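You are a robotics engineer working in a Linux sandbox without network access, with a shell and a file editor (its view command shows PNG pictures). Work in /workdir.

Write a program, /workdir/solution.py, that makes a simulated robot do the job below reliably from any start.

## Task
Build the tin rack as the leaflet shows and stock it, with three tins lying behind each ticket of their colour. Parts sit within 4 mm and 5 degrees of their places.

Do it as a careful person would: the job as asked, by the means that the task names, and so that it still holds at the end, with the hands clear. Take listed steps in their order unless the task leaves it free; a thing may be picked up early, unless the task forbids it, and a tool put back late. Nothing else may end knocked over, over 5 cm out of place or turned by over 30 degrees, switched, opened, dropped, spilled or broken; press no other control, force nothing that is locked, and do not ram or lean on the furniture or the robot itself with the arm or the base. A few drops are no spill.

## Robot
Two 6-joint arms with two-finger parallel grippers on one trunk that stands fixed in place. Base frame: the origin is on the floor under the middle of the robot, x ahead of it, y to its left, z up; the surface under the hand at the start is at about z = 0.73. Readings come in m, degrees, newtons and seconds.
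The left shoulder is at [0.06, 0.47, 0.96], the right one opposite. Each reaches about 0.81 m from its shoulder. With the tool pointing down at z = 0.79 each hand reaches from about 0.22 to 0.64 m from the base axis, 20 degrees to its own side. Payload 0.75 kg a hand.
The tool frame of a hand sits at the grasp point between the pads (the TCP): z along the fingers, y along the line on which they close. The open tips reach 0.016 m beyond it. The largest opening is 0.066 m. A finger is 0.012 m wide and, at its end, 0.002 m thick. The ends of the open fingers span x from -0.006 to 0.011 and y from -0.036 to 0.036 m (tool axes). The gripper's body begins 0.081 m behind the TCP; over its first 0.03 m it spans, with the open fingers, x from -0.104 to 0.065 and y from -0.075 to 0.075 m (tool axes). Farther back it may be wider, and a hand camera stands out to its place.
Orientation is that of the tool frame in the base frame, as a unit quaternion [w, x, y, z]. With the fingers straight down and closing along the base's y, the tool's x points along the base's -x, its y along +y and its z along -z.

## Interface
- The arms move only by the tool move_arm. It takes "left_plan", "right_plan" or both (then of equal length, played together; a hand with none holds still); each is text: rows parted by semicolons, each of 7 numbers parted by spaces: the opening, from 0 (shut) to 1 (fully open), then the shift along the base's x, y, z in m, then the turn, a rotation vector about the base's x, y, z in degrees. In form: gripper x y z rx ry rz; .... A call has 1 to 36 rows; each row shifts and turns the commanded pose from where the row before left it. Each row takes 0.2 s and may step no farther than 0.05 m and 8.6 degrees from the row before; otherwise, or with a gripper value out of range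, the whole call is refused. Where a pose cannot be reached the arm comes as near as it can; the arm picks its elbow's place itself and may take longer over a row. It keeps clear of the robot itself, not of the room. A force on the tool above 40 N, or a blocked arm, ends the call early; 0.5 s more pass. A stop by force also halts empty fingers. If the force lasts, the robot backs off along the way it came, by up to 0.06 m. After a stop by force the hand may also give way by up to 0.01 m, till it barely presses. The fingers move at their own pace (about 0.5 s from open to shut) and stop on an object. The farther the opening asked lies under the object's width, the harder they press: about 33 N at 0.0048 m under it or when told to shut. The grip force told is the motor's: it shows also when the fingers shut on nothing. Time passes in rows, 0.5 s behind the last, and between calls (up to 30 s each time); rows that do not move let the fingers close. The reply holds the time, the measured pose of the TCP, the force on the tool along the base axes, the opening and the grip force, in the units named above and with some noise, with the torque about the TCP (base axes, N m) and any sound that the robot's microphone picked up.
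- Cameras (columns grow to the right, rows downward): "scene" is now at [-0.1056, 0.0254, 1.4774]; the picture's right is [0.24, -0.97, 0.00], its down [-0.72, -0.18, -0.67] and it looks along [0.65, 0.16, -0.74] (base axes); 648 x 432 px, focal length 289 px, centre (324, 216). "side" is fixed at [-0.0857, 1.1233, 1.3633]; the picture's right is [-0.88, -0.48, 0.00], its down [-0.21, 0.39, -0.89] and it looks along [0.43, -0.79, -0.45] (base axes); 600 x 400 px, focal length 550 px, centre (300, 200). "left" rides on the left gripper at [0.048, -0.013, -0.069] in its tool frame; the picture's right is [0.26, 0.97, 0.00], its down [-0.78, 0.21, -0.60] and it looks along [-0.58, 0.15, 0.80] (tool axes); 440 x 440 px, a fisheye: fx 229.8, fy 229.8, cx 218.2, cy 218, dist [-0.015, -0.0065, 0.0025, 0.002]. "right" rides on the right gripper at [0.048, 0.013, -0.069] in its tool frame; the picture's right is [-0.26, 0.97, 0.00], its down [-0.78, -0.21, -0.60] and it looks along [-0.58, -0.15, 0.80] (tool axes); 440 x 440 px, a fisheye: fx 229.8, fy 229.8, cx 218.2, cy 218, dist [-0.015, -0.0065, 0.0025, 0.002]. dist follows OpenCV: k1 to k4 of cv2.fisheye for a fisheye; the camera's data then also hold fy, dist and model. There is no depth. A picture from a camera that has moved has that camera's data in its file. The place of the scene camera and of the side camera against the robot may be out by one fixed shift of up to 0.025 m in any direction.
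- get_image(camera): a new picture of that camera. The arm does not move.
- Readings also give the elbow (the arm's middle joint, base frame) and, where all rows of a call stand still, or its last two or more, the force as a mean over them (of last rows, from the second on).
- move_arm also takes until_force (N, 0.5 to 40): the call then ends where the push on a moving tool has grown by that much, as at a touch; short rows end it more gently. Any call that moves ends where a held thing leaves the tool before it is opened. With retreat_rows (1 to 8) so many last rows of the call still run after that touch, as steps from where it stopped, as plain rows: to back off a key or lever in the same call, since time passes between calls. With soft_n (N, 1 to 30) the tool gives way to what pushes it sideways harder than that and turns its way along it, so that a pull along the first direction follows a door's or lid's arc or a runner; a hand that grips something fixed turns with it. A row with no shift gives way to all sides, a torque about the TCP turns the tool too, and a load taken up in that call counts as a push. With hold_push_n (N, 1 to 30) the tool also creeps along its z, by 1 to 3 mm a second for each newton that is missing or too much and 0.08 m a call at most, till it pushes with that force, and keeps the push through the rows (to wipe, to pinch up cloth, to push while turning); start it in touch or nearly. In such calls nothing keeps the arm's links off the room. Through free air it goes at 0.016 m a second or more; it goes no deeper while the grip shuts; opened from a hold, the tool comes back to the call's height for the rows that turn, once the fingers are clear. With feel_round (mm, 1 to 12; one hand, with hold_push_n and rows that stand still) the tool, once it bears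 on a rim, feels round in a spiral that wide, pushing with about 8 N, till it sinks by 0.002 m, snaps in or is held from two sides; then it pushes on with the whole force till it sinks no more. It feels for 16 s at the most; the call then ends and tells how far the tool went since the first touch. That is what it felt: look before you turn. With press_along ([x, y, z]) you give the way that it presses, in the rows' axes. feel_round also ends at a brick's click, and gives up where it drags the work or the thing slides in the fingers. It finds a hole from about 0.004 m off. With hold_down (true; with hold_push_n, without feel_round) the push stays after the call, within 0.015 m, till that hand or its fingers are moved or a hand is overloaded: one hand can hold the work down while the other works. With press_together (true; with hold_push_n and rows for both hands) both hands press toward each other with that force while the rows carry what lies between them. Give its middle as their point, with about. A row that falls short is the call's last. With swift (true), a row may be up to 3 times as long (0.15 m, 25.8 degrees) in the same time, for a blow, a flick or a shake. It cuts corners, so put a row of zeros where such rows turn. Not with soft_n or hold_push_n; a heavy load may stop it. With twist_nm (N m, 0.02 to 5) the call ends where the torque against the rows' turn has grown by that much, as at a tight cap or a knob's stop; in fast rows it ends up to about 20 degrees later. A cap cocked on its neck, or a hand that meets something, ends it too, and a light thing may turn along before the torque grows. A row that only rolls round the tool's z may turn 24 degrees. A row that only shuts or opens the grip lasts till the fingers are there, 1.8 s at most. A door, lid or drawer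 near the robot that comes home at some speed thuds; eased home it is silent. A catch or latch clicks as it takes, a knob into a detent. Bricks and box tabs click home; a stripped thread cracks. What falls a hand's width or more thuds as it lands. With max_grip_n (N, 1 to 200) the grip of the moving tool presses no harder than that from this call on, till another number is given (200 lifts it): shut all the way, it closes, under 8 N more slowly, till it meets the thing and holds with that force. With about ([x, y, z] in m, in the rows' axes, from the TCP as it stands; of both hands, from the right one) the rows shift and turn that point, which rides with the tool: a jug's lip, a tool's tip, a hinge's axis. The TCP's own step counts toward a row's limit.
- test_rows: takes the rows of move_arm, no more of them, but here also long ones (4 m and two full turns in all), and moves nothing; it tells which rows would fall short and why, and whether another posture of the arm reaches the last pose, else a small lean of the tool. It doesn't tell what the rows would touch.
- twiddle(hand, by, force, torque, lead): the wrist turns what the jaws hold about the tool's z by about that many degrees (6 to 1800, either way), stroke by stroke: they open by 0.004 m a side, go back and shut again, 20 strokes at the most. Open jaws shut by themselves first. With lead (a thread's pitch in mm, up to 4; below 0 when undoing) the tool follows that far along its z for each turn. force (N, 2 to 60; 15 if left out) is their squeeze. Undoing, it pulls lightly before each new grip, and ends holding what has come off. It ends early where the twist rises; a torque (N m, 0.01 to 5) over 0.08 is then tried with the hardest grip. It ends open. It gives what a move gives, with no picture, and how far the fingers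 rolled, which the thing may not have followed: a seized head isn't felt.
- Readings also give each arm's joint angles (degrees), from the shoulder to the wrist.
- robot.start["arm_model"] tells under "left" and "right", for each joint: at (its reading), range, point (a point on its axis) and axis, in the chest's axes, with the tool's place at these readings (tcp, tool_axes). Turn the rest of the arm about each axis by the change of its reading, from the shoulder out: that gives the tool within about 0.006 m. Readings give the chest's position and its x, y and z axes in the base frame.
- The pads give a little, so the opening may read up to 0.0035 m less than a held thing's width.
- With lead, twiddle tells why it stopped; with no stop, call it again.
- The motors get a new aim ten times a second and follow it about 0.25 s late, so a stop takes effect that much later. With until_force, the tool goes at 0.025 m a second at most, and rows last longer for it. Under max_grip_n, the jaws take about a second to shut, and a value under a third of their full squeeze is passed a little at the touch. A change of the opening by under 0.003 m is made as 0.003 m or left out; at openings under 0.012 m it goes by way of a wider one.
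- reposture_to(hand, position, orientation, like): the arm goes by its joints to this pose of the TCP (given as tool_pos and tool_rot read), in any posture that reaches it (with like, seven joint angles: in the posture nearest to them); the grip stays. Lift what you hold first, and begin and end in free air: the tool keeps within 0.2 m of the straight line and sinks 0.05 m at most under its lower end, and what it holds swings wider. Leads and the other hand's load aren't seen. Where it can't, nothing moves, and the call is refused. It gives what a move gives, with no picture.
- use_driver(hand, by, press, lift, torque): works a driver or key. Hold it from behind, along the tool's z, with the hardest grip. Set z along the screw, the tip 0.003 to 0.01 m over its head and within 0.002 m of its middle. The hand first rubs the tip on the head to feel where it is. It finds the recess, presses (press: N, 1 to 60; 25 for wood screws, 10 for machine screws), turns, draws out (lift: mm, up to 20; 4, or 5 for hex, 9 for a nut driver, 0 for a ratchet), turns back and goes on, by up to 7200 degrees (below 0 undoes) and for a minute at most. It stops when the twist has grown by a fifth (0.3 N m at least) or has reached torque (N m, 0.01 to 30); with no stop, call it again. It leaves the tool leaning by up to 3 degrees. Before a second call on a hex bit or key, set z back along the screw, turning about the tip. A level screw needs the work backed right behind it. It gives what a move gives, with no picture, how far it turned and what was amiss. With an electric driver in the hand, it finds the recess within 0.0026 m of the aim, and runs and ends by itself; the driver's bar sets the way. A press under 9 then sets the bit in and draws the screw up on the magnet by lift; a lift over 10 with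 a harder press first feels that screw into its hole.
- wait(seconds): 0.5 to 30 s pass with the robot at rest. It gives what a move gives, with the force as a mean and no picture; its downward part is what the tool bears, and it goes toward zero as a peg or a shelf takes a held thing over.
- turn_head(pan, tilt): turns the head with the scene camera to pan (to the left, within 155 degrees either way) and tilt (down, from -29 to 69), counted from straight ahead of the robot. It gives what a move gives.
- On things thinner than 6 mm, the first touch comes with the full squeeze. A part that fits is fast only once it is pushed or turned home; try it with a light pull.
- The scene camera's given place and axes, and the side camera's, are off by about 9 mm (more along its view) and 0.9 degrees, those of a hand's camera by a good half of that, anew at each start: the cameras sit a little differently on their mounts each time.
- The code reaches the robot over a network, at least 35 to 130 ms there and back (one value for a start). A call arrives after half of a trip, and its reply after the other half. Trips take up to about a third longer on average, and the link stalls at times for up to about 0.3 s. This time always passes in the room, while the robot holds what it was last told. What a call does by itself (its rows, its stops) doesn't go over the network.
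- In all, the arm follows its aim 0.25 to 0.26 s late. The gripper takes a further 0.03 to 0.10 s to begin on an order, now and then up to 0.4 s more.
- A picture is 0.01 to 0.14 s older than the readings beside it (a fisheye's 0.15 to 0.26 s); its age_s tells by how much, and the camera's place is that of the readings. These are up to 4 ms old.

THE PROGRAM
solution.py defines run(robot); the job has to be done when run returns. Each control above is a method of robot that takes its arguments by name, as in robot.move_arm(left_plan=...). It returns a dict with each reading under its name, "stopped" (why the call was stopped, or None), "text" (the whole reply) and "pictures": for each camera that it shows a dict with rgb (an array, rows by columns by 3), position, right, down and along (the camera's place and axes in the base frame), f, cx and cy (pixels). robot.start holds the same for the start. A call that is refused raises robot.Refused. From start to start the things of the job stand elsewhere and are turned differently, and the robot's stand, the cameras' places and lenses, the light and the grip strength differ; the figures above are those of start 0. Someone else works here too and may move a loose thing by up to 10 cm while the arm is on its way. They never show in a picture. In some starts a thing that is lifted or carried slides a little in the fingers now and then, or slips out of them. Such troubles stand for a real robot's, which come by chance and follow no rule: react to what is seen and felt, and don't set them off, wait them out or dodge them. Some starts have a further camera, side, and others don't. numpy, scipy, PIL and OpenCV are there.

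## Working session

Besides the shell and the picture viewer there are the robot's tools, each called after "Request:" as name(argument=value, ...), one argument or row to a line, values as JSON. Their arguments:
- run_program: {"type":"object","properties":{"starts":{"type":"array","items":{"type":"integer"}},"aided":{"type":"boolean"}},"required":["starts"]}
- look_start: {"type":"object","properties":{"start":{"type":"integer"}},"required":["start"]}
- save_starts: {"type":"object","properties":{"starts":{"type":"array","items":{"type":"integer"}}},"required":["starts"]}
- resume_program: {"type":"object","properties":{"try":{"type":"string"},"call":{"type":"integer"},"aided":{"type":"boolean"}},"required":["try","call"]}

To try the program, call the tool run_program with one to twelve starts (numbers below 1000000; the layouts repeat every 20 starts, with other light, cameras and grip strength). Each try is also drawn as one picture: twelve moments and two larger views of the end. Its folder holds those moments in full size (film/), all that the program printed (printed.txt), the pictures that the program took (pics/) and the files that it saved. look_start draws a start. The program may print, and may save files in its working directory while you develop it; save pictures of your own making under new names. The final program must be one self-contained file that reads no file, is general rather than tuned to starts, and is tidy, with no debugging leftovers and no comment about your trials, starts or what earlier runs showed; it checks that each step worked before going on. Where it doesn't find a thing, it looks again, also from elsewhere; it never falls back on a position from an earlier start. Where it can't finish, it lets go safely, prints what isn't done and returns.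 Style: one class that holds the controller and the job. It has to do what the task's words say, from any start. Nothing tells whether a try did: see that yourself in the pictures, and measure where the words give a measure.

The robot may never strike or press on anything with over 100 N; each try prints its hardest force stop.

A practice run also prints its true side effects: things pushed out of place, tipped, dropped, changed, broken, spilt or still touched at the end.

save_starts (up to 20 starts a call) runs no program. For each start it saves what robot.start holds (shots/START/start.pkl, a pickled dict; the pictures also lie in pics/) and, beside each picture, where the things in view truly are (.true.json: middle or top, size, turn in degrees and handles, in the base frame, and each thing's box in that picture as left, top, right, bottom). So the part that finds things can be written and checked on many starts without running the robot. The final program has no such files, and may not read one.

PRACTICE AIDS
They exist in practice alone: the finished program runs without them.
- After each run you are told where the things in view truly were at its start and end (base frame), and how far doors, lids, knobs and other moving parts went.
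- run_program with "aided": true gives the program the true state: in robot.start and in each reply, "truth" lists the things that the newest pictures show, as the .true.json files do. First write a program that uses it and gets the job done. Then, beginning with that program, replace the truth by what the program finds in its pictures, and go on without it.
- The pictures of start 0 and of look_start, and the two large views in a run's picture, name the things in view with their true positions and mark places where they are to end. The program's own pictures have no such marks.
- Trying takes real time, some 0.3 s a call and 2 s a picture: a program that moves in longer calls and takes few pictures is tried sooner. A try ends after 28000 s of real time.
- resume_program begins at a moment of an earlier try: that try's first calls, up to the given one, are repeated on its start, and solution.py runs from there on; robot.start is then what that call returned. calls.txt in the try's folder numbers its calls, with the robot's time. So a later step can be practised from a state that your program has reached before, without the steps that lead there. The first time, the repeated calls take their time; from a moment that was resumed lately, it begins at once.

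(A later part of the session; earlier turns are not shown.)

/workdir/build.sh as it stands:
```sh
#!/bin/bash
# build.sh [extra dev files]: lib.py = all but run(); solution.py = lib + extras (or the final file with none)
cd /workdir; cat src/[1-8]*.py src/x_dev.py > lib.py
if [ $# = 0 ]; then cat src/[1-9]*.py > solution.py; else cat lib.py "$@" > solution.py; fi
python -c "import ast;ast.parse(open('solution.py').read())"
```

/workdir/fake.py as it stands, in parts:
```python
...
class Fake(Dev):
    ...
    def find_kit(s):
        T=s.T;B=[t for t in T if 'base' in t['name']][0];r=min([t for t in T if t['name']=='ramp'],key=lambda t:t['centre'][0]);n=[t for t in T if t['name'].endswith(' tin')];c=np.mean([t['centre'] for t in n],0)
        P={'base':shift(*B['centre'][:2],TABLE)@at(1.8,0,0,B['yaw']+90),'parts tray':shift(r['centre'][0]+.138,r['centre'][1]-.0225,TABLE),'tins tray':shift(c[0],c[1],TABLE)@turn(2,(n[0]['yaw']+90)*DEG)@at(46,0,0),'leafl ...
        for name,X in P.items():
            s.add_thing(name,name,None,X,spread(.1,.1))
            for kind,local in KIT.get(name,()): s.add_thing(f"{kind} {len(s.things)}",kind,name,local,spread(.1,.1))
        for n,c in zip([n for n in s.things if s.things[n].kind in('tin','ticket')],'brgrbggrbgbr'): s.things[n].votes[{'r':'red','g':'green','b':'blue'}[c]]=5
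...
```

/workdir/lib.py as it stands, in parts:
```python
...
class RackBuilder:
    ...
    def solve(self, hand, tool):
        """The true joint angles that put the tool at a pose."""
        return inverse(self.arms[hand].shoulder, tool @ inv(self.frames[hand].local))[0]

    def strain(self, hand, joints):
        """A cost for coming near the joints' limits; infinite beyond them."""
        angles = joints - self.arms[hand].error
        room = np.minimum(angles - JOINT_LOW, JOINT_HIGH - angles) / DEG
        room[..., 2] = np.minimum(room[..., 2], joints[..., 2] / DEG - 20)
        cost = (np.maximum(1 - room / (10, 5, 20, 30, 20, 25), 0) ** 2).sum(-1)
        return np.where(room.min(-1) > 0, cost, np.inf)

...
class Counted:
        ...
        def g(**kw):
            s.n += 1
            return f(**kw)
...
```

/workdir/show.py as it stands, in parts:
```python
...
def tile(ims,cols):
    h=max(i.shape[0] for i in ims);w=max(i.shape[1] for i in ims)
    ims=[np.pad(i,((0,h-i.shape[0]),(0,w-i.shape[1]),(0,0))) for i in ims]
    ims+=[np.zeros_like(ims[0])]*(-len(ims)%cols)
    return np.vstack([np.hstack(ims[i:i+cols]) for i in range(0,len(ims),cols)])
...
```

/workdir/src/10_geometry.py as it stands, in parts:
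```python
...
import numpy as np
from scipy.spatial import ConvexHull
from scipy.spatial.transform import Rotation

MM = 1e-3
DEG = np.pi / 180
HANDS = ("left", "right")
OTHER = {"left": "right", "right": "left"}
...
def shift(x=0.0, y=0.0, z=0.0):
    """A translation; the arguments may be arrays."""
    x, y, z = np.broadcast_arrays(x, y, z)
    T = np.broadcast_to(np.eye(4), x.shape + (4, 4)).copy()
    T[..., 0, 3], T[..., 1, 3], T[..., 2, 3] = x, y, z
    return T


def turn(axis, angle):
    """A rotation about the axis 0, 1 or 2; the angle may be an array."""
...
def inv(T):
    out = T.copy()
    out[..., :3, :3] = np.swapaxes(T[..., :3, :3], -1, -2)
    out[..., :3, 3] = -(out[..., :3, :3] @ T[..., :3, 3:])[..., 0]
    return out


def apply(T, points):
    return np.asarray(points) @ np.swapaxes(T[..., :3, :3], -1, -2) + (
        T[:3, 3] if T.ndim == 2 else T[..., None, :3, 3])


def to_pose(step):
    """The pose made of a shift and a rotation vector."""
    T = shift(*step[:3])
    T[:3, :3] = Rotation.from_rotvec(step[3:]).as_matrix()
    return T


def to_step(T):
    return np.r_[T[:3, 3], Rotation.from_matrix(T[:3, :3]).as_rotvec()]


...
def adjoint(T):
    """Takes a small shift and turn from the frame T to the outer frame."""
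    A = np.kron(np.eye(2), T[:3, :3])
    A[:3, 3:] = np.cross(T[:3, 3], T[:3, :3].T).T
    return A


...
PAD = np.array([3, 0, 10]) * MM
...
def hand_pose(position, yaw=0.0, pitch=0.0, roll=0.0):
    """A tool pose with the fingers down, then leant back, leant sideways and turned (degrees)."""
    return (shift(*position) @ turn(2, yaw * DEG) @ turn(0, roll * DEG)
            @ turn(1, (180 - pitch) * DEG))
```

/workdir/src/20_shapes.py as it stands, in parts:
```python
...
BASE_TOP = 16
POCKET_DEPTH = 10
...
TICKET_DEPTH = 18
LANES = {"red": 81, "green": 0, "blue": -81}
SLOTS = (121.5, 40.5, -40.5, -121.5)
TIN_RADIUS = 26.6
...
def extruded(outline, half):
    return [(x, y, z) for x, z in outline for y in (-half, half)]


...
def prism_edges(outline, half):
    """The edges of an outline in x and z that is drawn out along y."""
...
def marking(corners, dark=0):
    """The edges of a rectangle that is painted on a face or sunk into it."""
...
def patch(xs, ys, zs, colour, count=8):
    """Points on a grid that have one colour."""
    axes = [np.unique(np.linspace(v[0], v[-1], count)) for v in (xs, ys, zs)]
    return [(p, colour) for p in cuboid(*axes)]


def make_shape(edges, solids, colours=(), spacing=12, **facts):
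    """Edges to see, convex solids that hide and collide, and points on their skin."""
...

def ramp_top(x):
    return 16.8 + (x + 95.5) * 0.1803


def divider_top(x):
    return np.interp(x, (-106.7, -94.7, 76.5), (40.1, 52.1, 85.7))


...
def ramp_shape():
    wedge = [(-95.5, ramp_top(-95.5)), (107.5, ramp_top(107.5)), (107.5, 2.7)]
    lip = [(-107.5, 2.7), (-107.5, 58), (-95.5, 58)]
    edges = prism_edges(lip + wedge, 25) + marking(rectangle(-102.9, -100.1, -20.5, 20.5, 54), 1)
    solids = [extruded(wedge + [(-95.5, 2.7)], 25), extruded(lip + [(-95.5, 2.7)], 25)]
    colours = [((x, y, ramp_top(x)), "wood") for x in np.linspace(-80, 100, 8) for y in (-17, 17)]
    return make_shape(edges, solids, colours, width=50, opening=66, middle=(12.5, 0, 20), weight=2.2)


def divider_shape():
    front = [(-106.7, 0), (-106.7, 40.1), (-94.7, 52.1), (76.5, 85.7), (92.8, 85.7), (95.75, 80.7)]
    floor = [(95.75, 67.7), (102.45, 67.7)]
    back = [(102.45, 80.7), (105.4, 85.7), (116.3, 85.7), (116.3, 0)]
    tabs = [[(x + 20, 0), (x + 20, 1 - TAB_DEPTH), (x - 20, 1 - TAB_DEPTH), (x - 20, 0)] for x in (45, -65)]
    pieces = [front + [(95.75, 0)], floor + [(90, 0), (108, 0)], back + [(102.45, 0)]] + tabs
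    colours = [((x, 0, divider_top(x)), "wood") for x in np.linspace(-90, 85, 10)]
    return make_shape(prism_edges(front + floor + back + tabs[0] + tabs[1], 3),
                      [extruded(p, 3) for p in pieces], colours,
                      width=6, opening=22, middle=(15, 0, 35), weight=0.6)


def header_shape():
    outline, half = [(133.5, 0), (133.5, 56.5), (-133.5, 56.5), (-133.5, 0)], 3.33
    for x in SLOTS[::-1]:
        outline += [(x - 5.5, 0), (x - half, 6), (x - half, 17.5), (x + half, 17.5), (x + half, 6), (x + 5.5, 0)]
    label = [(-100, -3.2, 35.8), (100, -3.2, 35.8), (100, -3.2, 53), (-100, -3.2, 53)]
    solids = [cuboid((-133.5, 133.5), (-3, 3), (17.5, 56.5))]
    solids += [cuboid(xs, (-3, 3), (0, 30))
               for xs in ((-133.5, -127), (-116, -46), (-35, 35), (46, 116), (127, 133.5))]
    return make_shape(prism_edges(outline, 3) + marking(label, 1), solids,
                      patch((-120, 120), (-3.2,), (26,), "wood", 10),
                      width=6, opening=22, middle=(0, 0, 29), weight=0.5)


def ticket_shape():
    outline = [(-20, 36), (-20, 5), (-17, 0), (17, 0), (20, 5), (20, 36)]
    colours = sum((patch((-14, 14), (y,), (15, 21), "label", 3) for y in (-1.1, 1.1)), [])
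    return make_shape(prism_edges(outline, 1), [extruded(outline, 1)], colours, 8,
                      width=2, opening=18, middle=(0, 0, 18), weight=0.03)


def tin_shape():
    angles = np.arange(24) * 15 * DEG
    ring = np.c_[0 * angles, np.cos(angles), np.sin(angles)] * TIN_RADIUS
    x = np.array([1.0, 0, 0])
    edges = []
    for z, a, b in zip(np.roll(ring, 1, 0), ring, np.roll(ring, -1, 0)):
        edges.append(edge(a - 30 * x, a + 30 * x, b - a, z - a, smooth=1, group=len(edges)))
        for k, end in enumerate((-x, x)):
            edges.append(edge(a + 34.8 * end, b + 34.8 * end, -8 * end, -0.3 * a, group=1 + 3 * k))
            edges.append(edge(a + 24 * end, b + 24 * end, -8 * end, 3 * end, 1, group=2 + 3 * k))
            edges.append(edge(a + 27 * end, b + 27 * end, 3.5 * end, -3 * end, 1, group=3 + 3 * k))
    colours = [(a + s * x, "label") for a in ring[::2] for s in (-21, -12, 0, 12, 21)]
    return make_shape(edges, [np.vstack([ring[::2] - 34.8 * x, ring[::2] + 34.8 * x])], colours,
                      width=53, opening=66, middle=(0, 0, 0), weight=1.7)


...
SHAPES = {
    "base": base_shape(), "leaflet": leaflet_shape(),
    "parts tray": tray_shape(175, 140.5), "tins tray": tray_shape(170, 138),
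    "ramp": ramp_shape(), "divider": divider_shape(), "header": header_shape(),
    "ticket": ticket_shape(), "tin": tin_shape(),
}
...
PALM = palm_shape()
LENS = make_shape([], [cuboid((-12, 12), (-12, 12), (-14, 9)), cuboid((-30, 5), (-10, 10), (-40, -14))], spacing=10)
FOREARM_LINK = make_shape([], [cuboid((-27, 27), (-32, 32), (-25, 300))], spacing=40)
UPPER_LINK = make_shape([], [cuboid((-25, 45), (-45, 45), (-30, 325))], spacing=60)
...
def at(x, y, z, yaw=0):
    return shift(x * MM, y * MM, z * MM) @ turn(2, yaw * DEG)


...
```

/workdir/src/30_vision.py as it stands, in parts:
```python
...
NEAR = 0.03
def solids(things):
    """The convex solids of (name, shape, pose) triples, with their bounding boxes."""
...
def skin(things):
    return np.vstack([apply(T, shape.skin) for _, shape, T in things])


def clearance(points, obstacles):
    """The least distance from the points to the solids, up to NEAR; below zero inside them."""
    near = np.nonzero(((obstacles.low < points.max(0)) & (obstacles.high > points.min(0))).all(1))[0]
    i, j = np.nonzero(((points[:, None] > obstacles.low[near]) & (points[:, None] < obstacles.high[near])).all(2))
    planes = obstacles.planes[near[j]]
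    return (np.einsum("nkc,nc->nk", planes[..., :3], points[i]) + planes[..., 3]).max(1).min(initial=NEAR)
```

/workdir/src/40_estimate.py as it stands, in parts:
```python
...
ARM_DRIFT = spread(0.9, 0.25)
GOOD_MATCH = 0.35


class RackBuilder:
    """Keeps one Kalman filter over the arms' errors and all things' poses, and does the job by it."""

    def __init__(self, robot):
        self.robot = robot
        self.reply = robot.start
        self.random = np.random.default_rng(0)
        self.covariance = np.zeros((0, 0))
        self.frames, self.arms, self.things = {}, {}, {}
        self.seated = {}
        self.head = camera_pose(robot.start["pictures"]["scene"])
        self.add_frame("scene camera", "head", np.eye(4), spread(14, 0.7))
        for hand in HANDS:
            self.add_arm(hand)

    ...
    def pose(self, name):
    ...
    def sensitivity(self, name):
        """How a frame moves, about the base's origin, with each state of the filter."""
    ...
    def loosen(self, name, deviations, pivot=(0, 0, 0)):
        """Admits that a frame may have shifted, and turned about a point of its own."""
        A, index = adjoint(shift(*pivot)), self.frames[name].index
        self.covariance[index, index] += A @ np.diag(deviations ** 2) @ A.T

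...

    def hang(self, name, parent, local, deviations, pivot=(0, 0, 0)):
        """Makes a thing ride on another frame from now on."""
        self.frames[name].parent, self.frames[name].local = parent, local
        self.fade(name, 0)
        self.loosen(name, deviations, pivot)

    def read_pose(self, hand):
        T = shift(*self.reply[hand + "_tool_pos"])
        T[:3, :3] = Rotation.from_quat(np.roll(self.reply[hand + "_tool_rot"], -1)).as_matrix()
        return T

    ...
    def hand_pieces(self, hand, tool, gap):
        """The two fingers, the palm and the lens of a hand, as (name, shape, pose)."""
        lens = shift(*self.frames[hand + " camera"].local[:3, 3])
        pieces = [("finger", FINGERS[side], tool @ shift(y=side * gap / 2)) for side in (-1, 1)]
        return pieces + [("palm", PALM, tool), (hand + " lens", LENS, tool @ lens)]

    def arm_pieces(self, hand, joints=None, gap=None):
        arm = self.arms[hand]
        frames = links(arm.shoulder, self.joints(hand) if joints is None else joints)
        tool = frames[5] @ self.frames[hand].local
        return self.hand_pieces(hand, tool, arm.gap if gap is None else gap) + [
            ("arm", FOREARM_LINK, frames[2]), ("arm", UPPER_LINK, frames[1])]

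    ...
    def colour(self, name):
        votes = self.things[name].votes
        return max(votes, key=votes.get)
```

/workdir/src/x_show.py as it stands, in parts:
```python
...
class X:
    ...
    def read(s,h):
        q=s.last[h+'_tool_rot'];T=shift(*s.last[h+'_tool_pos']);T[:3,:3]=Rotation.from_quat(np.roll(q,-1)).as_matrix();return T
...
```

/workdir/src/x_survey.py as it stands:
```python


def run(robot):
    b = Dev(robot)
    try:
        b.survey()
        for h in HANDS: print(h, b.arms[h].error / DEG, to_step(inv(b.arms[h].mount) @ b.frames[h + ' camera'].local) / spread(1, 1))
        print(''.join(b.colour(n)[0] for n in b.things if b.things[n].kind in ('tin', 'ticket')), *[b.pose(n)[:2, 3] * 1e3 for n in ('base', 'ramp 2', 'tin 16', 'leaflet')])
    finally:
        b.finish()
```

View /workdir/v/s.png

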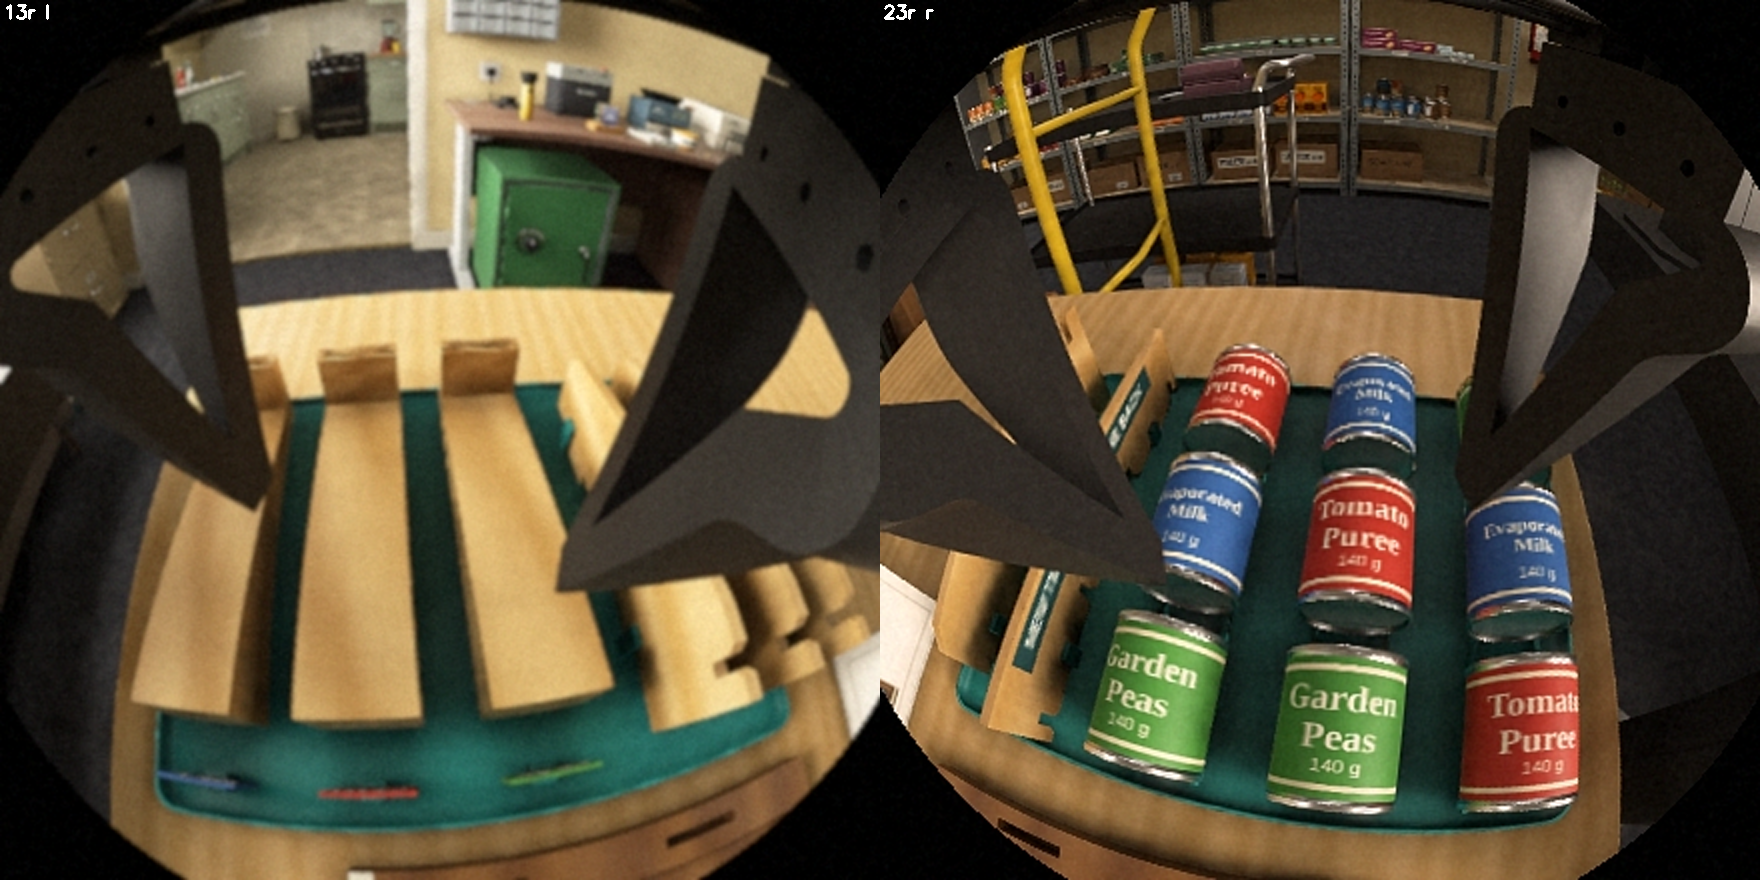

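```bash
cd /workdir; python - <<'EOF'
import re
p='src/30_vision.py';s=open(p).read()
i=s.index('def clearance(')
s=s[:i]+'''def clearance(points, obstacles):
    """The least distance from each cloud of points to the solids, up to NEAR; below zero inside them."""
    flat = points.reshape(-1, 3)
    x, y, z = np.ascontiguousarray(flat.T)
    gaps = np.full(len(flat), NEAR)
    near = ((obstacles.low < (x.max(), y.max(), z.max())) & (obstacles.high > (x.min(), y.min(), z.min()))).all(1)
    for planes, low, high in zip(obstacles.planes[near], obstacles.low[near], obstacles.high[near]):
        i = np.flatnonzero((z < high[2]) & (x > low[0]) & (x < high[0]) & (y > low[1]) & (y < high[1]))
        gaps[i] = np.minimum(gaps[i], (planes[:, :3] @ flat[i].T + planes[:, 3:]).max(0))
    return gaps.reshape(points.shape[:-1]).min(-1)


# ---------------------------------------------------------------- grasps

def make_grasps(shape):
    """The ways to hold a part: tool poses in its frame, their costs, and which two fit on it together."""
    poses, costs = [], []
    for x, z, cost in shape.pads:
        lever = x - shape.middle[0]
        for yaw, pitch in ((yaw, pitch) for yaw in (0, 180) for pitch in shape.pitches):
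            poses.append(hand_pose((x * MM, 0, z * MM), yaw, pitch) @ shift(*-PAD))
            costs.append(cost + (lever * shape.weight / 90) ** 2 + (lever / 110) ** 2 + 0.4 * (pitch / 60) ** 2)
    body = skin([("", PALM, np.eye(4)), ("", LENS, shift(*LENS_PLACE))])
    free = clearance(apply(np.array(poses), body), solids([("", shape, np.eye(4))])) > 8 * MM
    poses, costs = np.array(poses)[free], np.array(costs)[free]
    balls = np.array([(x, side * (y + shape.width / 2 * (z > -60)), z, r)
                      for x, y, z, r in HAND_BALLS for side in (-1, 1)]) * MM
    first, second = (apply(T @ poses, balls[:, :3]).reshape(-1, 3) for T in (np.eye(4), shape.turnover))
    reach = np.tile(balls[:, 3], len(poses)) + 2 * MM
    apart = [(cdist(centres, second) > balls[:, 3:] + reach).reshape(len(balls), len(poses), -1).all((0, 2))
             for centres in first.reshape(len(poses), -1, 3)]
    return SimpleNamespace(poses=poses, costs=costs, apart=np.array(apart))


def rolled(grasps, angle):
    """The grasps with the hand leant sideways about the pads, by degrees."""
    pads = shift(*np.moveaxis(apply(grasps, PAD[None])[..., 0, :], -1, 0))
    return pads @ turn(0, np.asarray(angle) * DEG) @ inv(pads) @ grasps


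def raised(T, height):
    return shift(z=height) @ T


def approach(tool):
    """Where the hand waits before it takes hold, and where it goes after letting go."""
    return raised(tool, 0.03) @ shift(z=-0.025)
'''
open(p,'w').write(s)

p='src/10_geometry.py';s=open(p).read()
s=s.replace("from scipy.spatial import ConvexHull\n","from scipy.optimize import linear_sum_assignment\nfrom scipy.spatial import ConvexHull\nfrom scipy.spatial.distance import cdist\n")
open(p,'w').write(s)

p='src/20_shapes.py';s=open(p).read()
s=s.replace('''def ramp_top(x):''','''def make_part(edges, solids, colours, pads, spacing=12, **facts):
    """A shape that is carried; pads lists where the fingers may hold it, as (x, z, cost).

    The hand may lean along it by the pitches, and sideways by the rolls, each with its cost.
    It comes free of its tray after a lift, and first meets the rack at the height of entry.
    """
    usual = dict(pitches=range(-90, 91, 15), rolls={0: 0, -9: 4, 9: 4, -15: 6, 15: 6, -21: 9, 21: 9},
                 turnover=np.eye(4), opening=22, lift=25, entry=10)
    return make_shape(edges, solids, colours, spacing, pads=pads, **{**usual, **facts})


def ramp_top(x):''')
s=s.replace('''    return make_shape(edges, solids, colours, width=50, opening=66, middle=(12.5, 0, 20), weight=2.2)''',
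'''    pads = [(x, ramp_top(x) - depth, cost) for x in np.arange(-26.5, 66, 13) for depth, cost in ((15, 0), (8, 0.3))]
    return make_part(edges, solids, colours, pads, width=50, opening=66, middle=(12.5, 0, 20), weight=2.2)''')
s=s.replace('''    return make_shape(prism_edges(front + floor + back + tabs[0] + tabs[1], 3),
                      [extruded(p, 3) for p in pieces], colours,
                      width=6, opening=22, middle=(15, 0, 35), weight=0.6)''',
'''    pads = [(x, divider_top(x) - depth, cost) for x in range(-85, 76, 20) for depth, cost in ((22, 0), (11, 0.25))]
    return make_part(prism_edges(front + floor + back + tabs[0] + tabs[1], 3), [extruded(p, 3) for p in pieces],
                     colours, pads, width=6, middle=(15, 0, 35), weight=0.6)''')
s=s.replace('''    return make_shape(prism_edges(outline, 3) + marking(label, 1), solids,
                      patch((-120, 120), (-3.2,), (26,), "wood", 10),
                      width=6, opening=22, middle=(0, 0, 29), weight=0.5)''',
'''    pads = [(x, 56.5 - depth, cost) for x in range(-100, 101, 20) for depth, cost in ((18, 0), (9, 0.25))]
    return make_part(prism_edges(outline, 3) + marking(label, 1), solids, patch((-120, 120), (-3.2,), (26,), "wood", 10),
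                     pads, width=6, middle=(0, 0, 29), weight=0.5, entry=36)''')
s=s.replace('''    return make_shape(prism_edges(outline, 1), [extruded(outline, 1)], colours, 8,
                      width=2, opening=18, middle=(0, 0, 18), weight=0.03)''',
'''    return make_part(prism_edges(outline, 1), [extruded(outline, 1)], colours, [(0, 30, 0), (-11, 30, 0.3), (11, 30, 0.3)],
                     8, width=2, opening=18, middle=(0, 0, 18), weight=0.03, entry=TICKET_DEPTH + 4)''')
s=s.replace('''    return make_shape(edges, [np.vstack([ring[::2] - 34.8 * x, ring[::2] + 34.8 * x])], colours,
                      width=53, opening=66, middle=(0, 0, 0), weight=1.7)''',
'''    return make_part(edges, [np.vstack([ring[::2] - 34.8 * x, ring[::2] + 34.8 * x])], colours,
                     [(0, -2, 0), (-15, -2, 0.1), (15, -2, 0.1)], width=53, opening=66, middle=(0, 0, 0), weight=1.7,
                     pitches=range(-45, 46, 15), rolls={roll: (roll / 50) ** 2 for roll in range(-40, 41, 10)},
                     turnover=turn(0, np.pi), entry=45)''')
s=s.replace('''FOREARM_LINK =''','''LENS_PLACE = np.array([48, 0, -69]) * MM
HAND_BALLS = ((3, 3, 10, 8), (3, 5, -5, 13), (3, 8, -25, 20), (3, 10, -50, 28), (2, 0, -87, 26), (2, 50, -87, 26),
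              (48, 13, -72, 17), (32, 0, -97, 22), (-80, 0, -110, 32), (-35, 0, -116, 28), (0, 0, -150, 38),
              (0, 0, -200, 38))
FOREARM_LINK =''')
open(p,'w').write(s)

p='src/40_estimate.py';s=open(p).read()
s=s.replace('''        lens = shift(*self.frames[hand + " camera"].local[:3, 3])''','''        lens = shift(*self.arms[hand].mount[:3, 3])''')
s=s.replace('''        self.seated = {}
''','''        self.seated = {}
        self.grasps = {kind: make_grasps(shape) for kind, shape in SHAPES.items() if hasattr(shape, "pads")}
''')
i=s.index('    def hang(');j=s.index('    def read_pose')
s=s[:i]+'''    def hang(self, name, parent):
        """Makes a thing ride on another frame from now on, where it is and as surely as it is known."""
        frame, T, F = self.frames[name], self.pose(name), np.eye(len(self.covariance))
        F[frame.index] = adjoint(inv(T)) @ (self.sensitivity(name) - self.sensitivity(parent))
        self.covariance = F @ self.covariance @ F.T
        frame.parent, frame.local = parent, inv(self.pose(parent)) @ T

    def assume(self, name, local, deviations, axes=range(6), pivot=(0, 0, 0)):
        """Puts a thing at a pose on its parent along some of its six axes, whatever was known of them."""
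        frame, chosen = self.frames[name], np.isin(range(6), axes)
        about = shift(*pivot)
        step = to_step(inv(local @ about) @ frame.local @ about)
        frame.local = local @ about @ to_pose(step * ~chosen) @ inv(about)
        F = np.eye(len(self.covariance))
        F[frame.index, frame.index] = adjoint(about) @ np.diag(~chosen) @ adjoint(inv(about))
        self.covariance = F @ self.covariance @ F.T
        self.loosen(name, deviations * chosen, pivot)

'''+s[j:]
open(p,'w').write(s)
EOF
cat > src/70_plan.py <<'EOF'

    # ------------------------------------------------------------ planning

    def rate(self, hand, name, ways, grasps, height, opening):
        """The cost of each grasp of a thing, by the best of the (pose, roll, cost) ways; and that way's number."""
        poses, rolls, costs = map(np.array, zip(*ways))
        tools = poses[:, None] @ rolled(grasps[None], rolls[:, None])
        stations = (tools, approach(tools), raised(tools, height))
        costs = costs[:, None] + np.max([self.strain(hand, self.solve(hand, T)) for T in stations], 0)
        obstacles = self.obstacles(hand, (name,), other_arm=False)
        pieces = self.hand_pieces(hand, np.eye(4), opening)
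        parts = ((skin(pieces[:2]), 2 * MM, 6 * MM), (skin(pieces[2:]), 6 * MM, 18 * MM))
        best, choice = np.full(len(grasps), np.inf), np.zeros(len(grasps), int)
        columns = np.arange(len(grasps))
        for rows in np.argsort(costs, 0):
            total = costs[rows, columns]
            for points, least, ample in parts:
                tried = total < best
                if tried.any():
                    room = clearance(apply(tools[rows, columns][tried], points), obstacles)
                    total[tried] += np.where(room > least, np.maximum((ample - room) / (ample - least), 0) ** 2, np.inf)
            choice, best = np.where(total < best, rows, choice), np.minimum(total, best)
        return best, choice

    def pick_ways(self, name):
        return [(self.pose(name), roll, cost) for roll, cost in self.things[name].shape.rolls.items()]

    def pick_costs(self, hand, name):
        shape, grasps = self.things[name].shape, self.grasps[self.things[name].kind]
        costs, choice = self.rate(hand, name, self.pick_ways(name), grasps.poses, shape.lift * MM, shape.opening * MM)
        return costs + grasps.costs, choice

    def place_ways(self, name, seat):
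        """A part has one pose in the rack; a tin is let go a little behind its place, turned any way."""
        T = self.pose("base") @ seat
        if self.things[name].kind != "tin":
            return [(T, 0, 0.0)]
        return [(T @ at(0, back, ramp_top(back) - ramp_top(0) + height) @ turn(0, roll * DEG), 0,
                 cost + height / 12 + abs(back - 20) / 30)
                for back in (2, 8, 14, 20, 28) for height in (2, 8, 16)
                for roll, cost in SHAPES["tin"].rolls.items() if roll >= -10]

    def place_costs(self, hand, name, seat, grasps):
        shape = self.things[name].shape
        return self.rate(hand, name, self.place_ways(name, seat), grasps, (shape.entry + 15) * MM,
                         (shape.width + RELEASE) * MM)

    def costs_to_go(self, name, seat, handovers):
        """For each hand and grasp, the cost of getting the thing into its seat with so many handovers at most."""
        grasps = self.grasps[self.things[name].kind]
        costs = {hand: self.place_costs(hand, name, seat, grasps.poses)[0] + grasps.costs for hand in HANDS}
        for _ in range(handovers):
            costs = {hand: np.minimum(costs[hand], HANDOVER + np.where(grasps.apart, costs[OTHER[hand]] + grasps.costs,
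                                                                       np.inf).min(1)) for hand in HANDS}
        return costs

    def match_up(self, names, seats):
        """The cheapest pairing of like things with seats, as (cost, name, seat), the cheapest to pick first."""
        picks = [{hand: self.pick_costs(hand, name)[0] for hand in HANDS} for name in names]
        onward = [self.costs_to_go(names[0], seat, 2) for seat in seats]
        costs = np.array([[min(1e3, *((pick[hand] + rest[hand]).min() for hand in HANDS)) for rest in onward]
                          for pick in picks])
        pairs = sorted(zip(*linear_sum_assignment(costs)), key=lambda pair: min(map(np.min, picks[pair[0]].values())))
        return [(costs[i, j], names[i], j) for i, j in pairs]

    def meetings(self, giver, grasp):
        """Poses of the held thing at which the other hand can take it by a grasp, the easiest first."""
        taker, name = OTHER[giver], self.arms[giver].held
        own = inv(self.frames[name].local)
        poses = shift(*self.random.uniform((0.32, -0.12, 0.88), (0.48, 0.12, 1.02), (20000, 3)).T)
        poses[:, :3, :3] = Rotation.from_quat(self.random.standard_normal((len(poses), 4))).as_matrix()
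        costs = 3 * poses[:, 2, 3]
        for hand, G in ((giver, own), (taker, grasp)):
            joints = self.solve(hand, poses @ G)
            costs += self.strain(hand, joints) + self.strain(hand, self.solve(hand, poses @ G @ shift(z=-BACK_OFF)))
            costs += 0.4 * (poses @ G)[:, 2, 2] + 0.04 * ((joints - self.joints(hand)) ** 2).sum(1)
        opening = self.things[name].shape.opening * MM
        room = self.obstacles(giver, other_arm=False)
        for k in np.argsort(costs)[:min(25, np.isfinite(costs).sum())]:
            giving, taking = ([self.arm_pieces(hand, self.solve(hand, poses[k] @ G @ shift(z=-back)), opening)
                               for back in (0, BACK_OFF)] for hand, G in ((giver, own), (taker, grasp)))
            points = skin([*giving[0], *giving[1], *taking[0], *taking[1], (name, self.things[name].shape, poses[k])])
            if (clearance(points, room) >= NEAR and clearance(skin(sum(giving, [])), solids(sum(taking, []))) > 3 * MM
                    and clearance(skin(giving[0][4:]), solids(taking[0][4:])) >= NEAR):
                yield poses[k]
EOF
python - <<'EOF'
p='/workdir/src/40_estimate.py';s=open(p).read()
s=s.replace("GOOD_MATCH = 0.35\n","GOOD_MATCH = 0.35\nHANDOVER = 1.2\nBACK_OFF = 0.05\nRELEASE = 9\n")
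s=s.replace('''class RackBuilder:''','''def seats(kind):
    """The places of a kind of part on the base, from left to right."""
    floor = BASE_TOP - POCKET_DEPTH
    return {"ramp": [at(0, y, floor) for y in LANES.values()],
            "divider": [at(0, y, BASE_TOP) for y in SLOTS],
            "header": [at(99.1, 0, BASE_TOP + 50.2, -90)],
            "ticket": [at(-101.5, y, floor + 54 - TICKET_DEPTH, -90) for y in LANES.values()]}[kind]


def tin_seat(colour, row):
    x = -95.5 + TIN_RADIUS * (1 + 1.968 * row)
    return at(x, LANES[colour], BASE_TOP - POCKET_DEPTH + ramp_top(x) + 1.016 * TIN_RADIUS, -90)


class RackBuilder:''')
open(p,'w').write(s)
EOF
./build.sh src/x_survey.py
cat > t_plan.py <<'EOF'
from fake import *
import sys
def desc(b,name,g):
    G=b.grasps[b.things[name].kind].poses[g];p=apply(G,PAD)*1e3
    return 'u%d z%d p%d%s'%(p[0],p[2],round(np.degrees(np.arctan2(G[0,2],-G[2,2]))),'f' if G[1,1]<0 else '')
def plan(b,name,seat):
    picks={h:b.pick_costs(h,name) for h in HANDS};gr=b.grasps[b.things[name].kind]
    go=[b.costs_to_go(name,seat,k) for k in (0,1,2)]
    h=min(HANDS,key=lambda h:(picks[h][0]+go[2][h]).min());tot=picks[h][0]+go[2][h];g=tot.argmin()
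    s='%s %.1f %s %s roll%d'%(name,tot[g],h[0],desc(b,name,g),b.pick_ways(name)[picks[h][1][g]][1]);k=2
    if not np.isfinite(tot[g]): return s+' pick %.1f place %.1f'%(min(p[0].min() for p in picks.values()),min(p.min() for p in go[0].values()))
    while go[k][h][g]<go[0][h][g]:
        k-=1;h=OTHER[h];g=np.where(gr.apart[g],go[k][h]+gr.costs,np.inf).argmin();s+=' -> %s %s'%(h[0],desc(b,name,g))
    if name.startswith('tin'):
        w=b.place_ways(name,seat)[b.place_costs(h,name,seat,gr.poses[g:g+1])[1][0]][0];d=to_step(inv(b.pose('base')@seat)@w);s+=' back%d up%d roll%d'%(d[1]*1e3,d[2]*1e3,round(d[3]/DEG))
    return s
for i in map(int,sys.argv[1:]):
    t=time.time();b=Fake(i);b.find_kit();print('== layout',i,{k:(len(g.poses),int(g.apart.sum())) for k,g in b.grasps.items()},'%.1f'%(time.time()-t))
    def put(name,seat):
        print('  ',plan(b,name,seat),'y%d'%(seat[1,3]*1e3));b.hang(name,'base');b.frames[name].local=seat;b.seated[name]=seat
    for kind in('ramp','divider','header','ticket'):
        S=seats(kind);N=[n for n in b.things if b.things[n].kind==kind]
        if kind=='ticket':
            for c,s in list(zip(LANES,S))[::-1]: put([n for n in N if b.colour(n)==c][0],s)
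            continue
        while N:
            c,n,j=b.match_up(N,S)[0];put(n,S.pop(j));N.remove(n)
    for row in range(3):
        for c in LANES:
            N=[n for n in b.things if b.things[n].kind=='tin' and n not in b.seated and b.colour(n)==c]
            _,n,_=b.match_up(N,[tin_seat(c,row)])[0];put(n,tin_seat(c,row))
    print('%.1f'%(time.time()-t))
EOF
export OMP_NUM_THREADS=1 OPENBLAS_NUM_THREADS=1; python t_plan.py 1 > v/a.txt & python t_plan.py 7; wait; cat v/a.txt
```

```text
== layout 7 {'ramp': (201, 5858), 'divider': (272, 25932), 'header': (312, 36852), 'ticket': (78, 284), 'tin': (42, 200)} 1.0
   ramp 2 3.0 l u-13 z23 p45f roll0 y0
   ramp 3 2.9 l u25 z30 p-30f roll0 -> r u0 z25 p30f y-81
   ramp 4 5.2 l u0 z25 p15f roll9 y81
   divider 8 0.2 l u15 z51 p15f roll0 y121
   divider 9 6.7 l u-65 z46 p45 roll9 y-40
   divider 22 8.7 r u75 z63 p-15 roll9 -> l u-25 z43 p75f -> r u15 z51 p15 y-121
   divider 10 7.0 l u-5 z47 p30 roll15 y40
   header 21 inf l u-100 z38 p-30 roll0 pick 0.1 place inf y0
   ticket 5 4.0 l u-11 z30 p60 roll0 -> r u11 z30 p0 y-81
   ticket 7 inf l u0 z30 p-90 roll0 pick 0.0 place inf y0
   ticket 6 1.0 l u0 z30 p0 roll0 y81
   tin 12 2.1 r u-15 z-2 p0 roll0 -> l u15 z-2 p15 back19 up5 roll0 y81
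   tin 14 1.2 r u0 z-2 p-15 roll0 back28 up7 roll10 y0
   tin 13 0.3 r u0 z-2 p-15f roll0 back19 up5 roll0 y-81
   tin 16 2.3 r u-15 z-2 p0 roll0 -> l u15 z-2 p15f back20 up5 roll10 y81
   tin 15 1.8 r u0 z-2 p-30f roll0 back20 up19 roll20 y0
   tin 17 0.3 r u0 z-2 p-15 roll0 back20 up5 roll10 y-81
   tin 20 3.9 r u15 z-2 p0 roll0 -> l u-15 z-2 p0f back20 up19 roll30 y81
   tin 18 inf l u0 z-2 p-45 roll-40 pick 0.0 place inf y0
   tin 19 2.0 r u0 z-2 p-15 roll0 back14 up18 roll20 y-81
10.9
== layout 1 {'ramp': (201, 5858), 'divider': (272, 25932), 'header': (312, 36852), 'ticket': (78, 284), 'tin': (42, 200)} 1.3
   ramp 3 0.0 l u12 z21 p0f roll0 y0
   ramp 2 1.3 l u0 z25 p30f roll0 y-81
   ramp 4 4.1 l u12 z21 p0 roll9 y81
   divider 22 0.0 r u15 z51 p0 roll0 y-121
   divider 8 0.1 l u15 z51 p15 roll0 y121
   divider 9 0.2 l u15 z51 p15f roll0 y-40
   divider 10 0.0 l u15 z51 p0 roll0 y40
   header 21 1.3 r u59 z38 p-45 roll0 y0
   ticket 5 1.5 l u0 z30 p0f roll0 y-81
   ticket 7 1.0 l u0 z30 p0 roll0 y0
   ticket 6 1.0 l u0 z30 p0 roll0 y81
   tin 20 1.2 r u0 z-2 p-30f roll0 back28 up13 roll10 y81
   tin 15 0.3 r u0 z-2 p-15f roll0 back20 up5 roll0 y0
   tin 13 0.2 r u0 z-2 p0 roll0 back20 up5 roll0 y-81
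   tin 16 1.8 r u0 z-2 p-30 roll0 back20 up19 roll20 y81
   tin 18 0.3 r u0 z-2 p-15 roll0 back20 up5 roll10 y0
   tin 17 0.2 r u0 z-2 p0 roll0 back20 up5 roll10 y-81
   tin 12 2.8 r u-15 z-2 p0 roll0 -> l u15 z-2 p0 back20 up5 roll20 y81
   tin 14 1.9 r u0 z-2 p-15 roll-10 back13 up18 roll20 y0
   tin 19 1.0 r u0 z-2 p0 roll0 back20 up5 roll20 y-81
16.7
```

```bash
cd /workdir; python - <<'EOF'
p='/workdir/src/20_shapes.py';s=open(p).read()
s=s.replace('''pads, width=50, opening=66, middle=(12.5, 0, 20), weight=2.2)''','''pads, width=50, opening=62, middle=(12.5, 0, 20), weight=2.2,
                     rolls={0: 0, -5: 0.8, 5: 0.8, -10: 3, 10: 3})''')
s=s.replace("rolls={0: 0, -9: 4, 9: 4, -15: 6, 15: 6, -21: 9, 21: 9}","rolls={roll: abs(roll) / 2.5 for roll in range(-20, 21, 5)}")
open(p,'w').write(s)
p='/workdir/src/70_plan.py';s=open(p).read()
s=s.replace("for back in (2, 8, 14, 20, 28) for height in (2, 8, 16)","for back in (-4, 4, 12, 20, 28) for height in (2, 8, 16, 24)")
open(p,'w').write(s)
EOF
./build.sh src/x_survey.py; export OMP_NUM_THREADS=1 OPENBLAS_NUM_THREADS=1; python t_plan.py 0 2 3 4 5 6 8 9 10 > v/a.txt & python t_plan.py 11 12 13 14 15 16 17 18 19 > v/b.txt; wait; cat v/a.txt v/b.txt | awk '/^==/{print $1,$2,$3;next} NF>2 && ($3=="inf" || $3>3.2 || $1=="header")'
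```

```text
== layout 0
   header 21 2.5 r u0 z38 p-15 roll0 -> l u-59 z38 p45f y0
== layout 2
   header 21 3.2 r u0 z38 p-15 roll0 -> l u-59 z38 p45f y0
   tin 19 3.6 r u15 z-2 p0 roll0 -> l u-15 z-2 p0f back20 up19 roll30 y-81
== layout 3
   header 21 2.1 r u80 z38 p-45 roll0 y0
== layout 4
   header 21 2.7 r u0 z38 p0 roll0 -> l u-59 z38 p45f y0
== layout 5
   header 21 1.0 r u60 z38 p-30 roll0 y0
== layout 6
   header 21 0.3 r u19 z38 p-30 roll0 y0
   ticket 5 8.0 r u-11 z30 p0f roll15 y-81
== layout 8
   header 21 2.5 r u0 z38 p0 roll0 -> l u-59 z38 p45f y0
   ticket 5 inf l u0 z30 p-90 roll-20 pick 0.0 place 1.0 y-81
== layout 9
   header 21 2.8 r u0 z38 p0 roll0 -> l u-59 z38 p45f y0
== layout 10
   header 21 1.0 r u60 z38 p-30 roll0 y0
== layout 11
   header 21 2.1 r u19 z38 p-30 roll0 -> l u-19 z38 p30f y0
== layout 12
   header 21 1.8 r u19 z38 p-30 roll0 -> l u-19 z38 p30f y0
== layout 13
   header 21 1.3 r u59 z38 p-45 roll0 y0
   ticket 5 inf l u0 z30 p-90 roll-20 pick 0.0 place 1.0 y-81
== layout 14
   header 21 2.2 r u0 z38 p-15 roll0 -> l u-60 z38 p30f y0
   ticket 5 inf l u0 z30 p-90 roll-20 pick 0.0 place 1.0 y-81
== layout 15
   header 21 5.8 r u0 z38 p0 roll0 -> l u-100 z47 p60 y0
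   ticket 5 inf l u0 z30 p-90 roll-20 pick 0.0 place 1.0 y-81
== layout 16
   header 21 3.7 r u0 z38 p-15 roll0 -> l u-80 z38 p45f y0
== layout 17
   header 21 2.5 r u0 z38 p0 roll0 -> l u-59 z38 p45f y0
   ticket 5 inf l u0 z30 p-90 roll-20 pick 0.0 place 1.0 y-81
== layout 18
   header 21 1.1 r u19 z47 p-45 roll0 y0
== layout 19
   header 21 1.2 r u19 z47 p-45 roll0 y0
```

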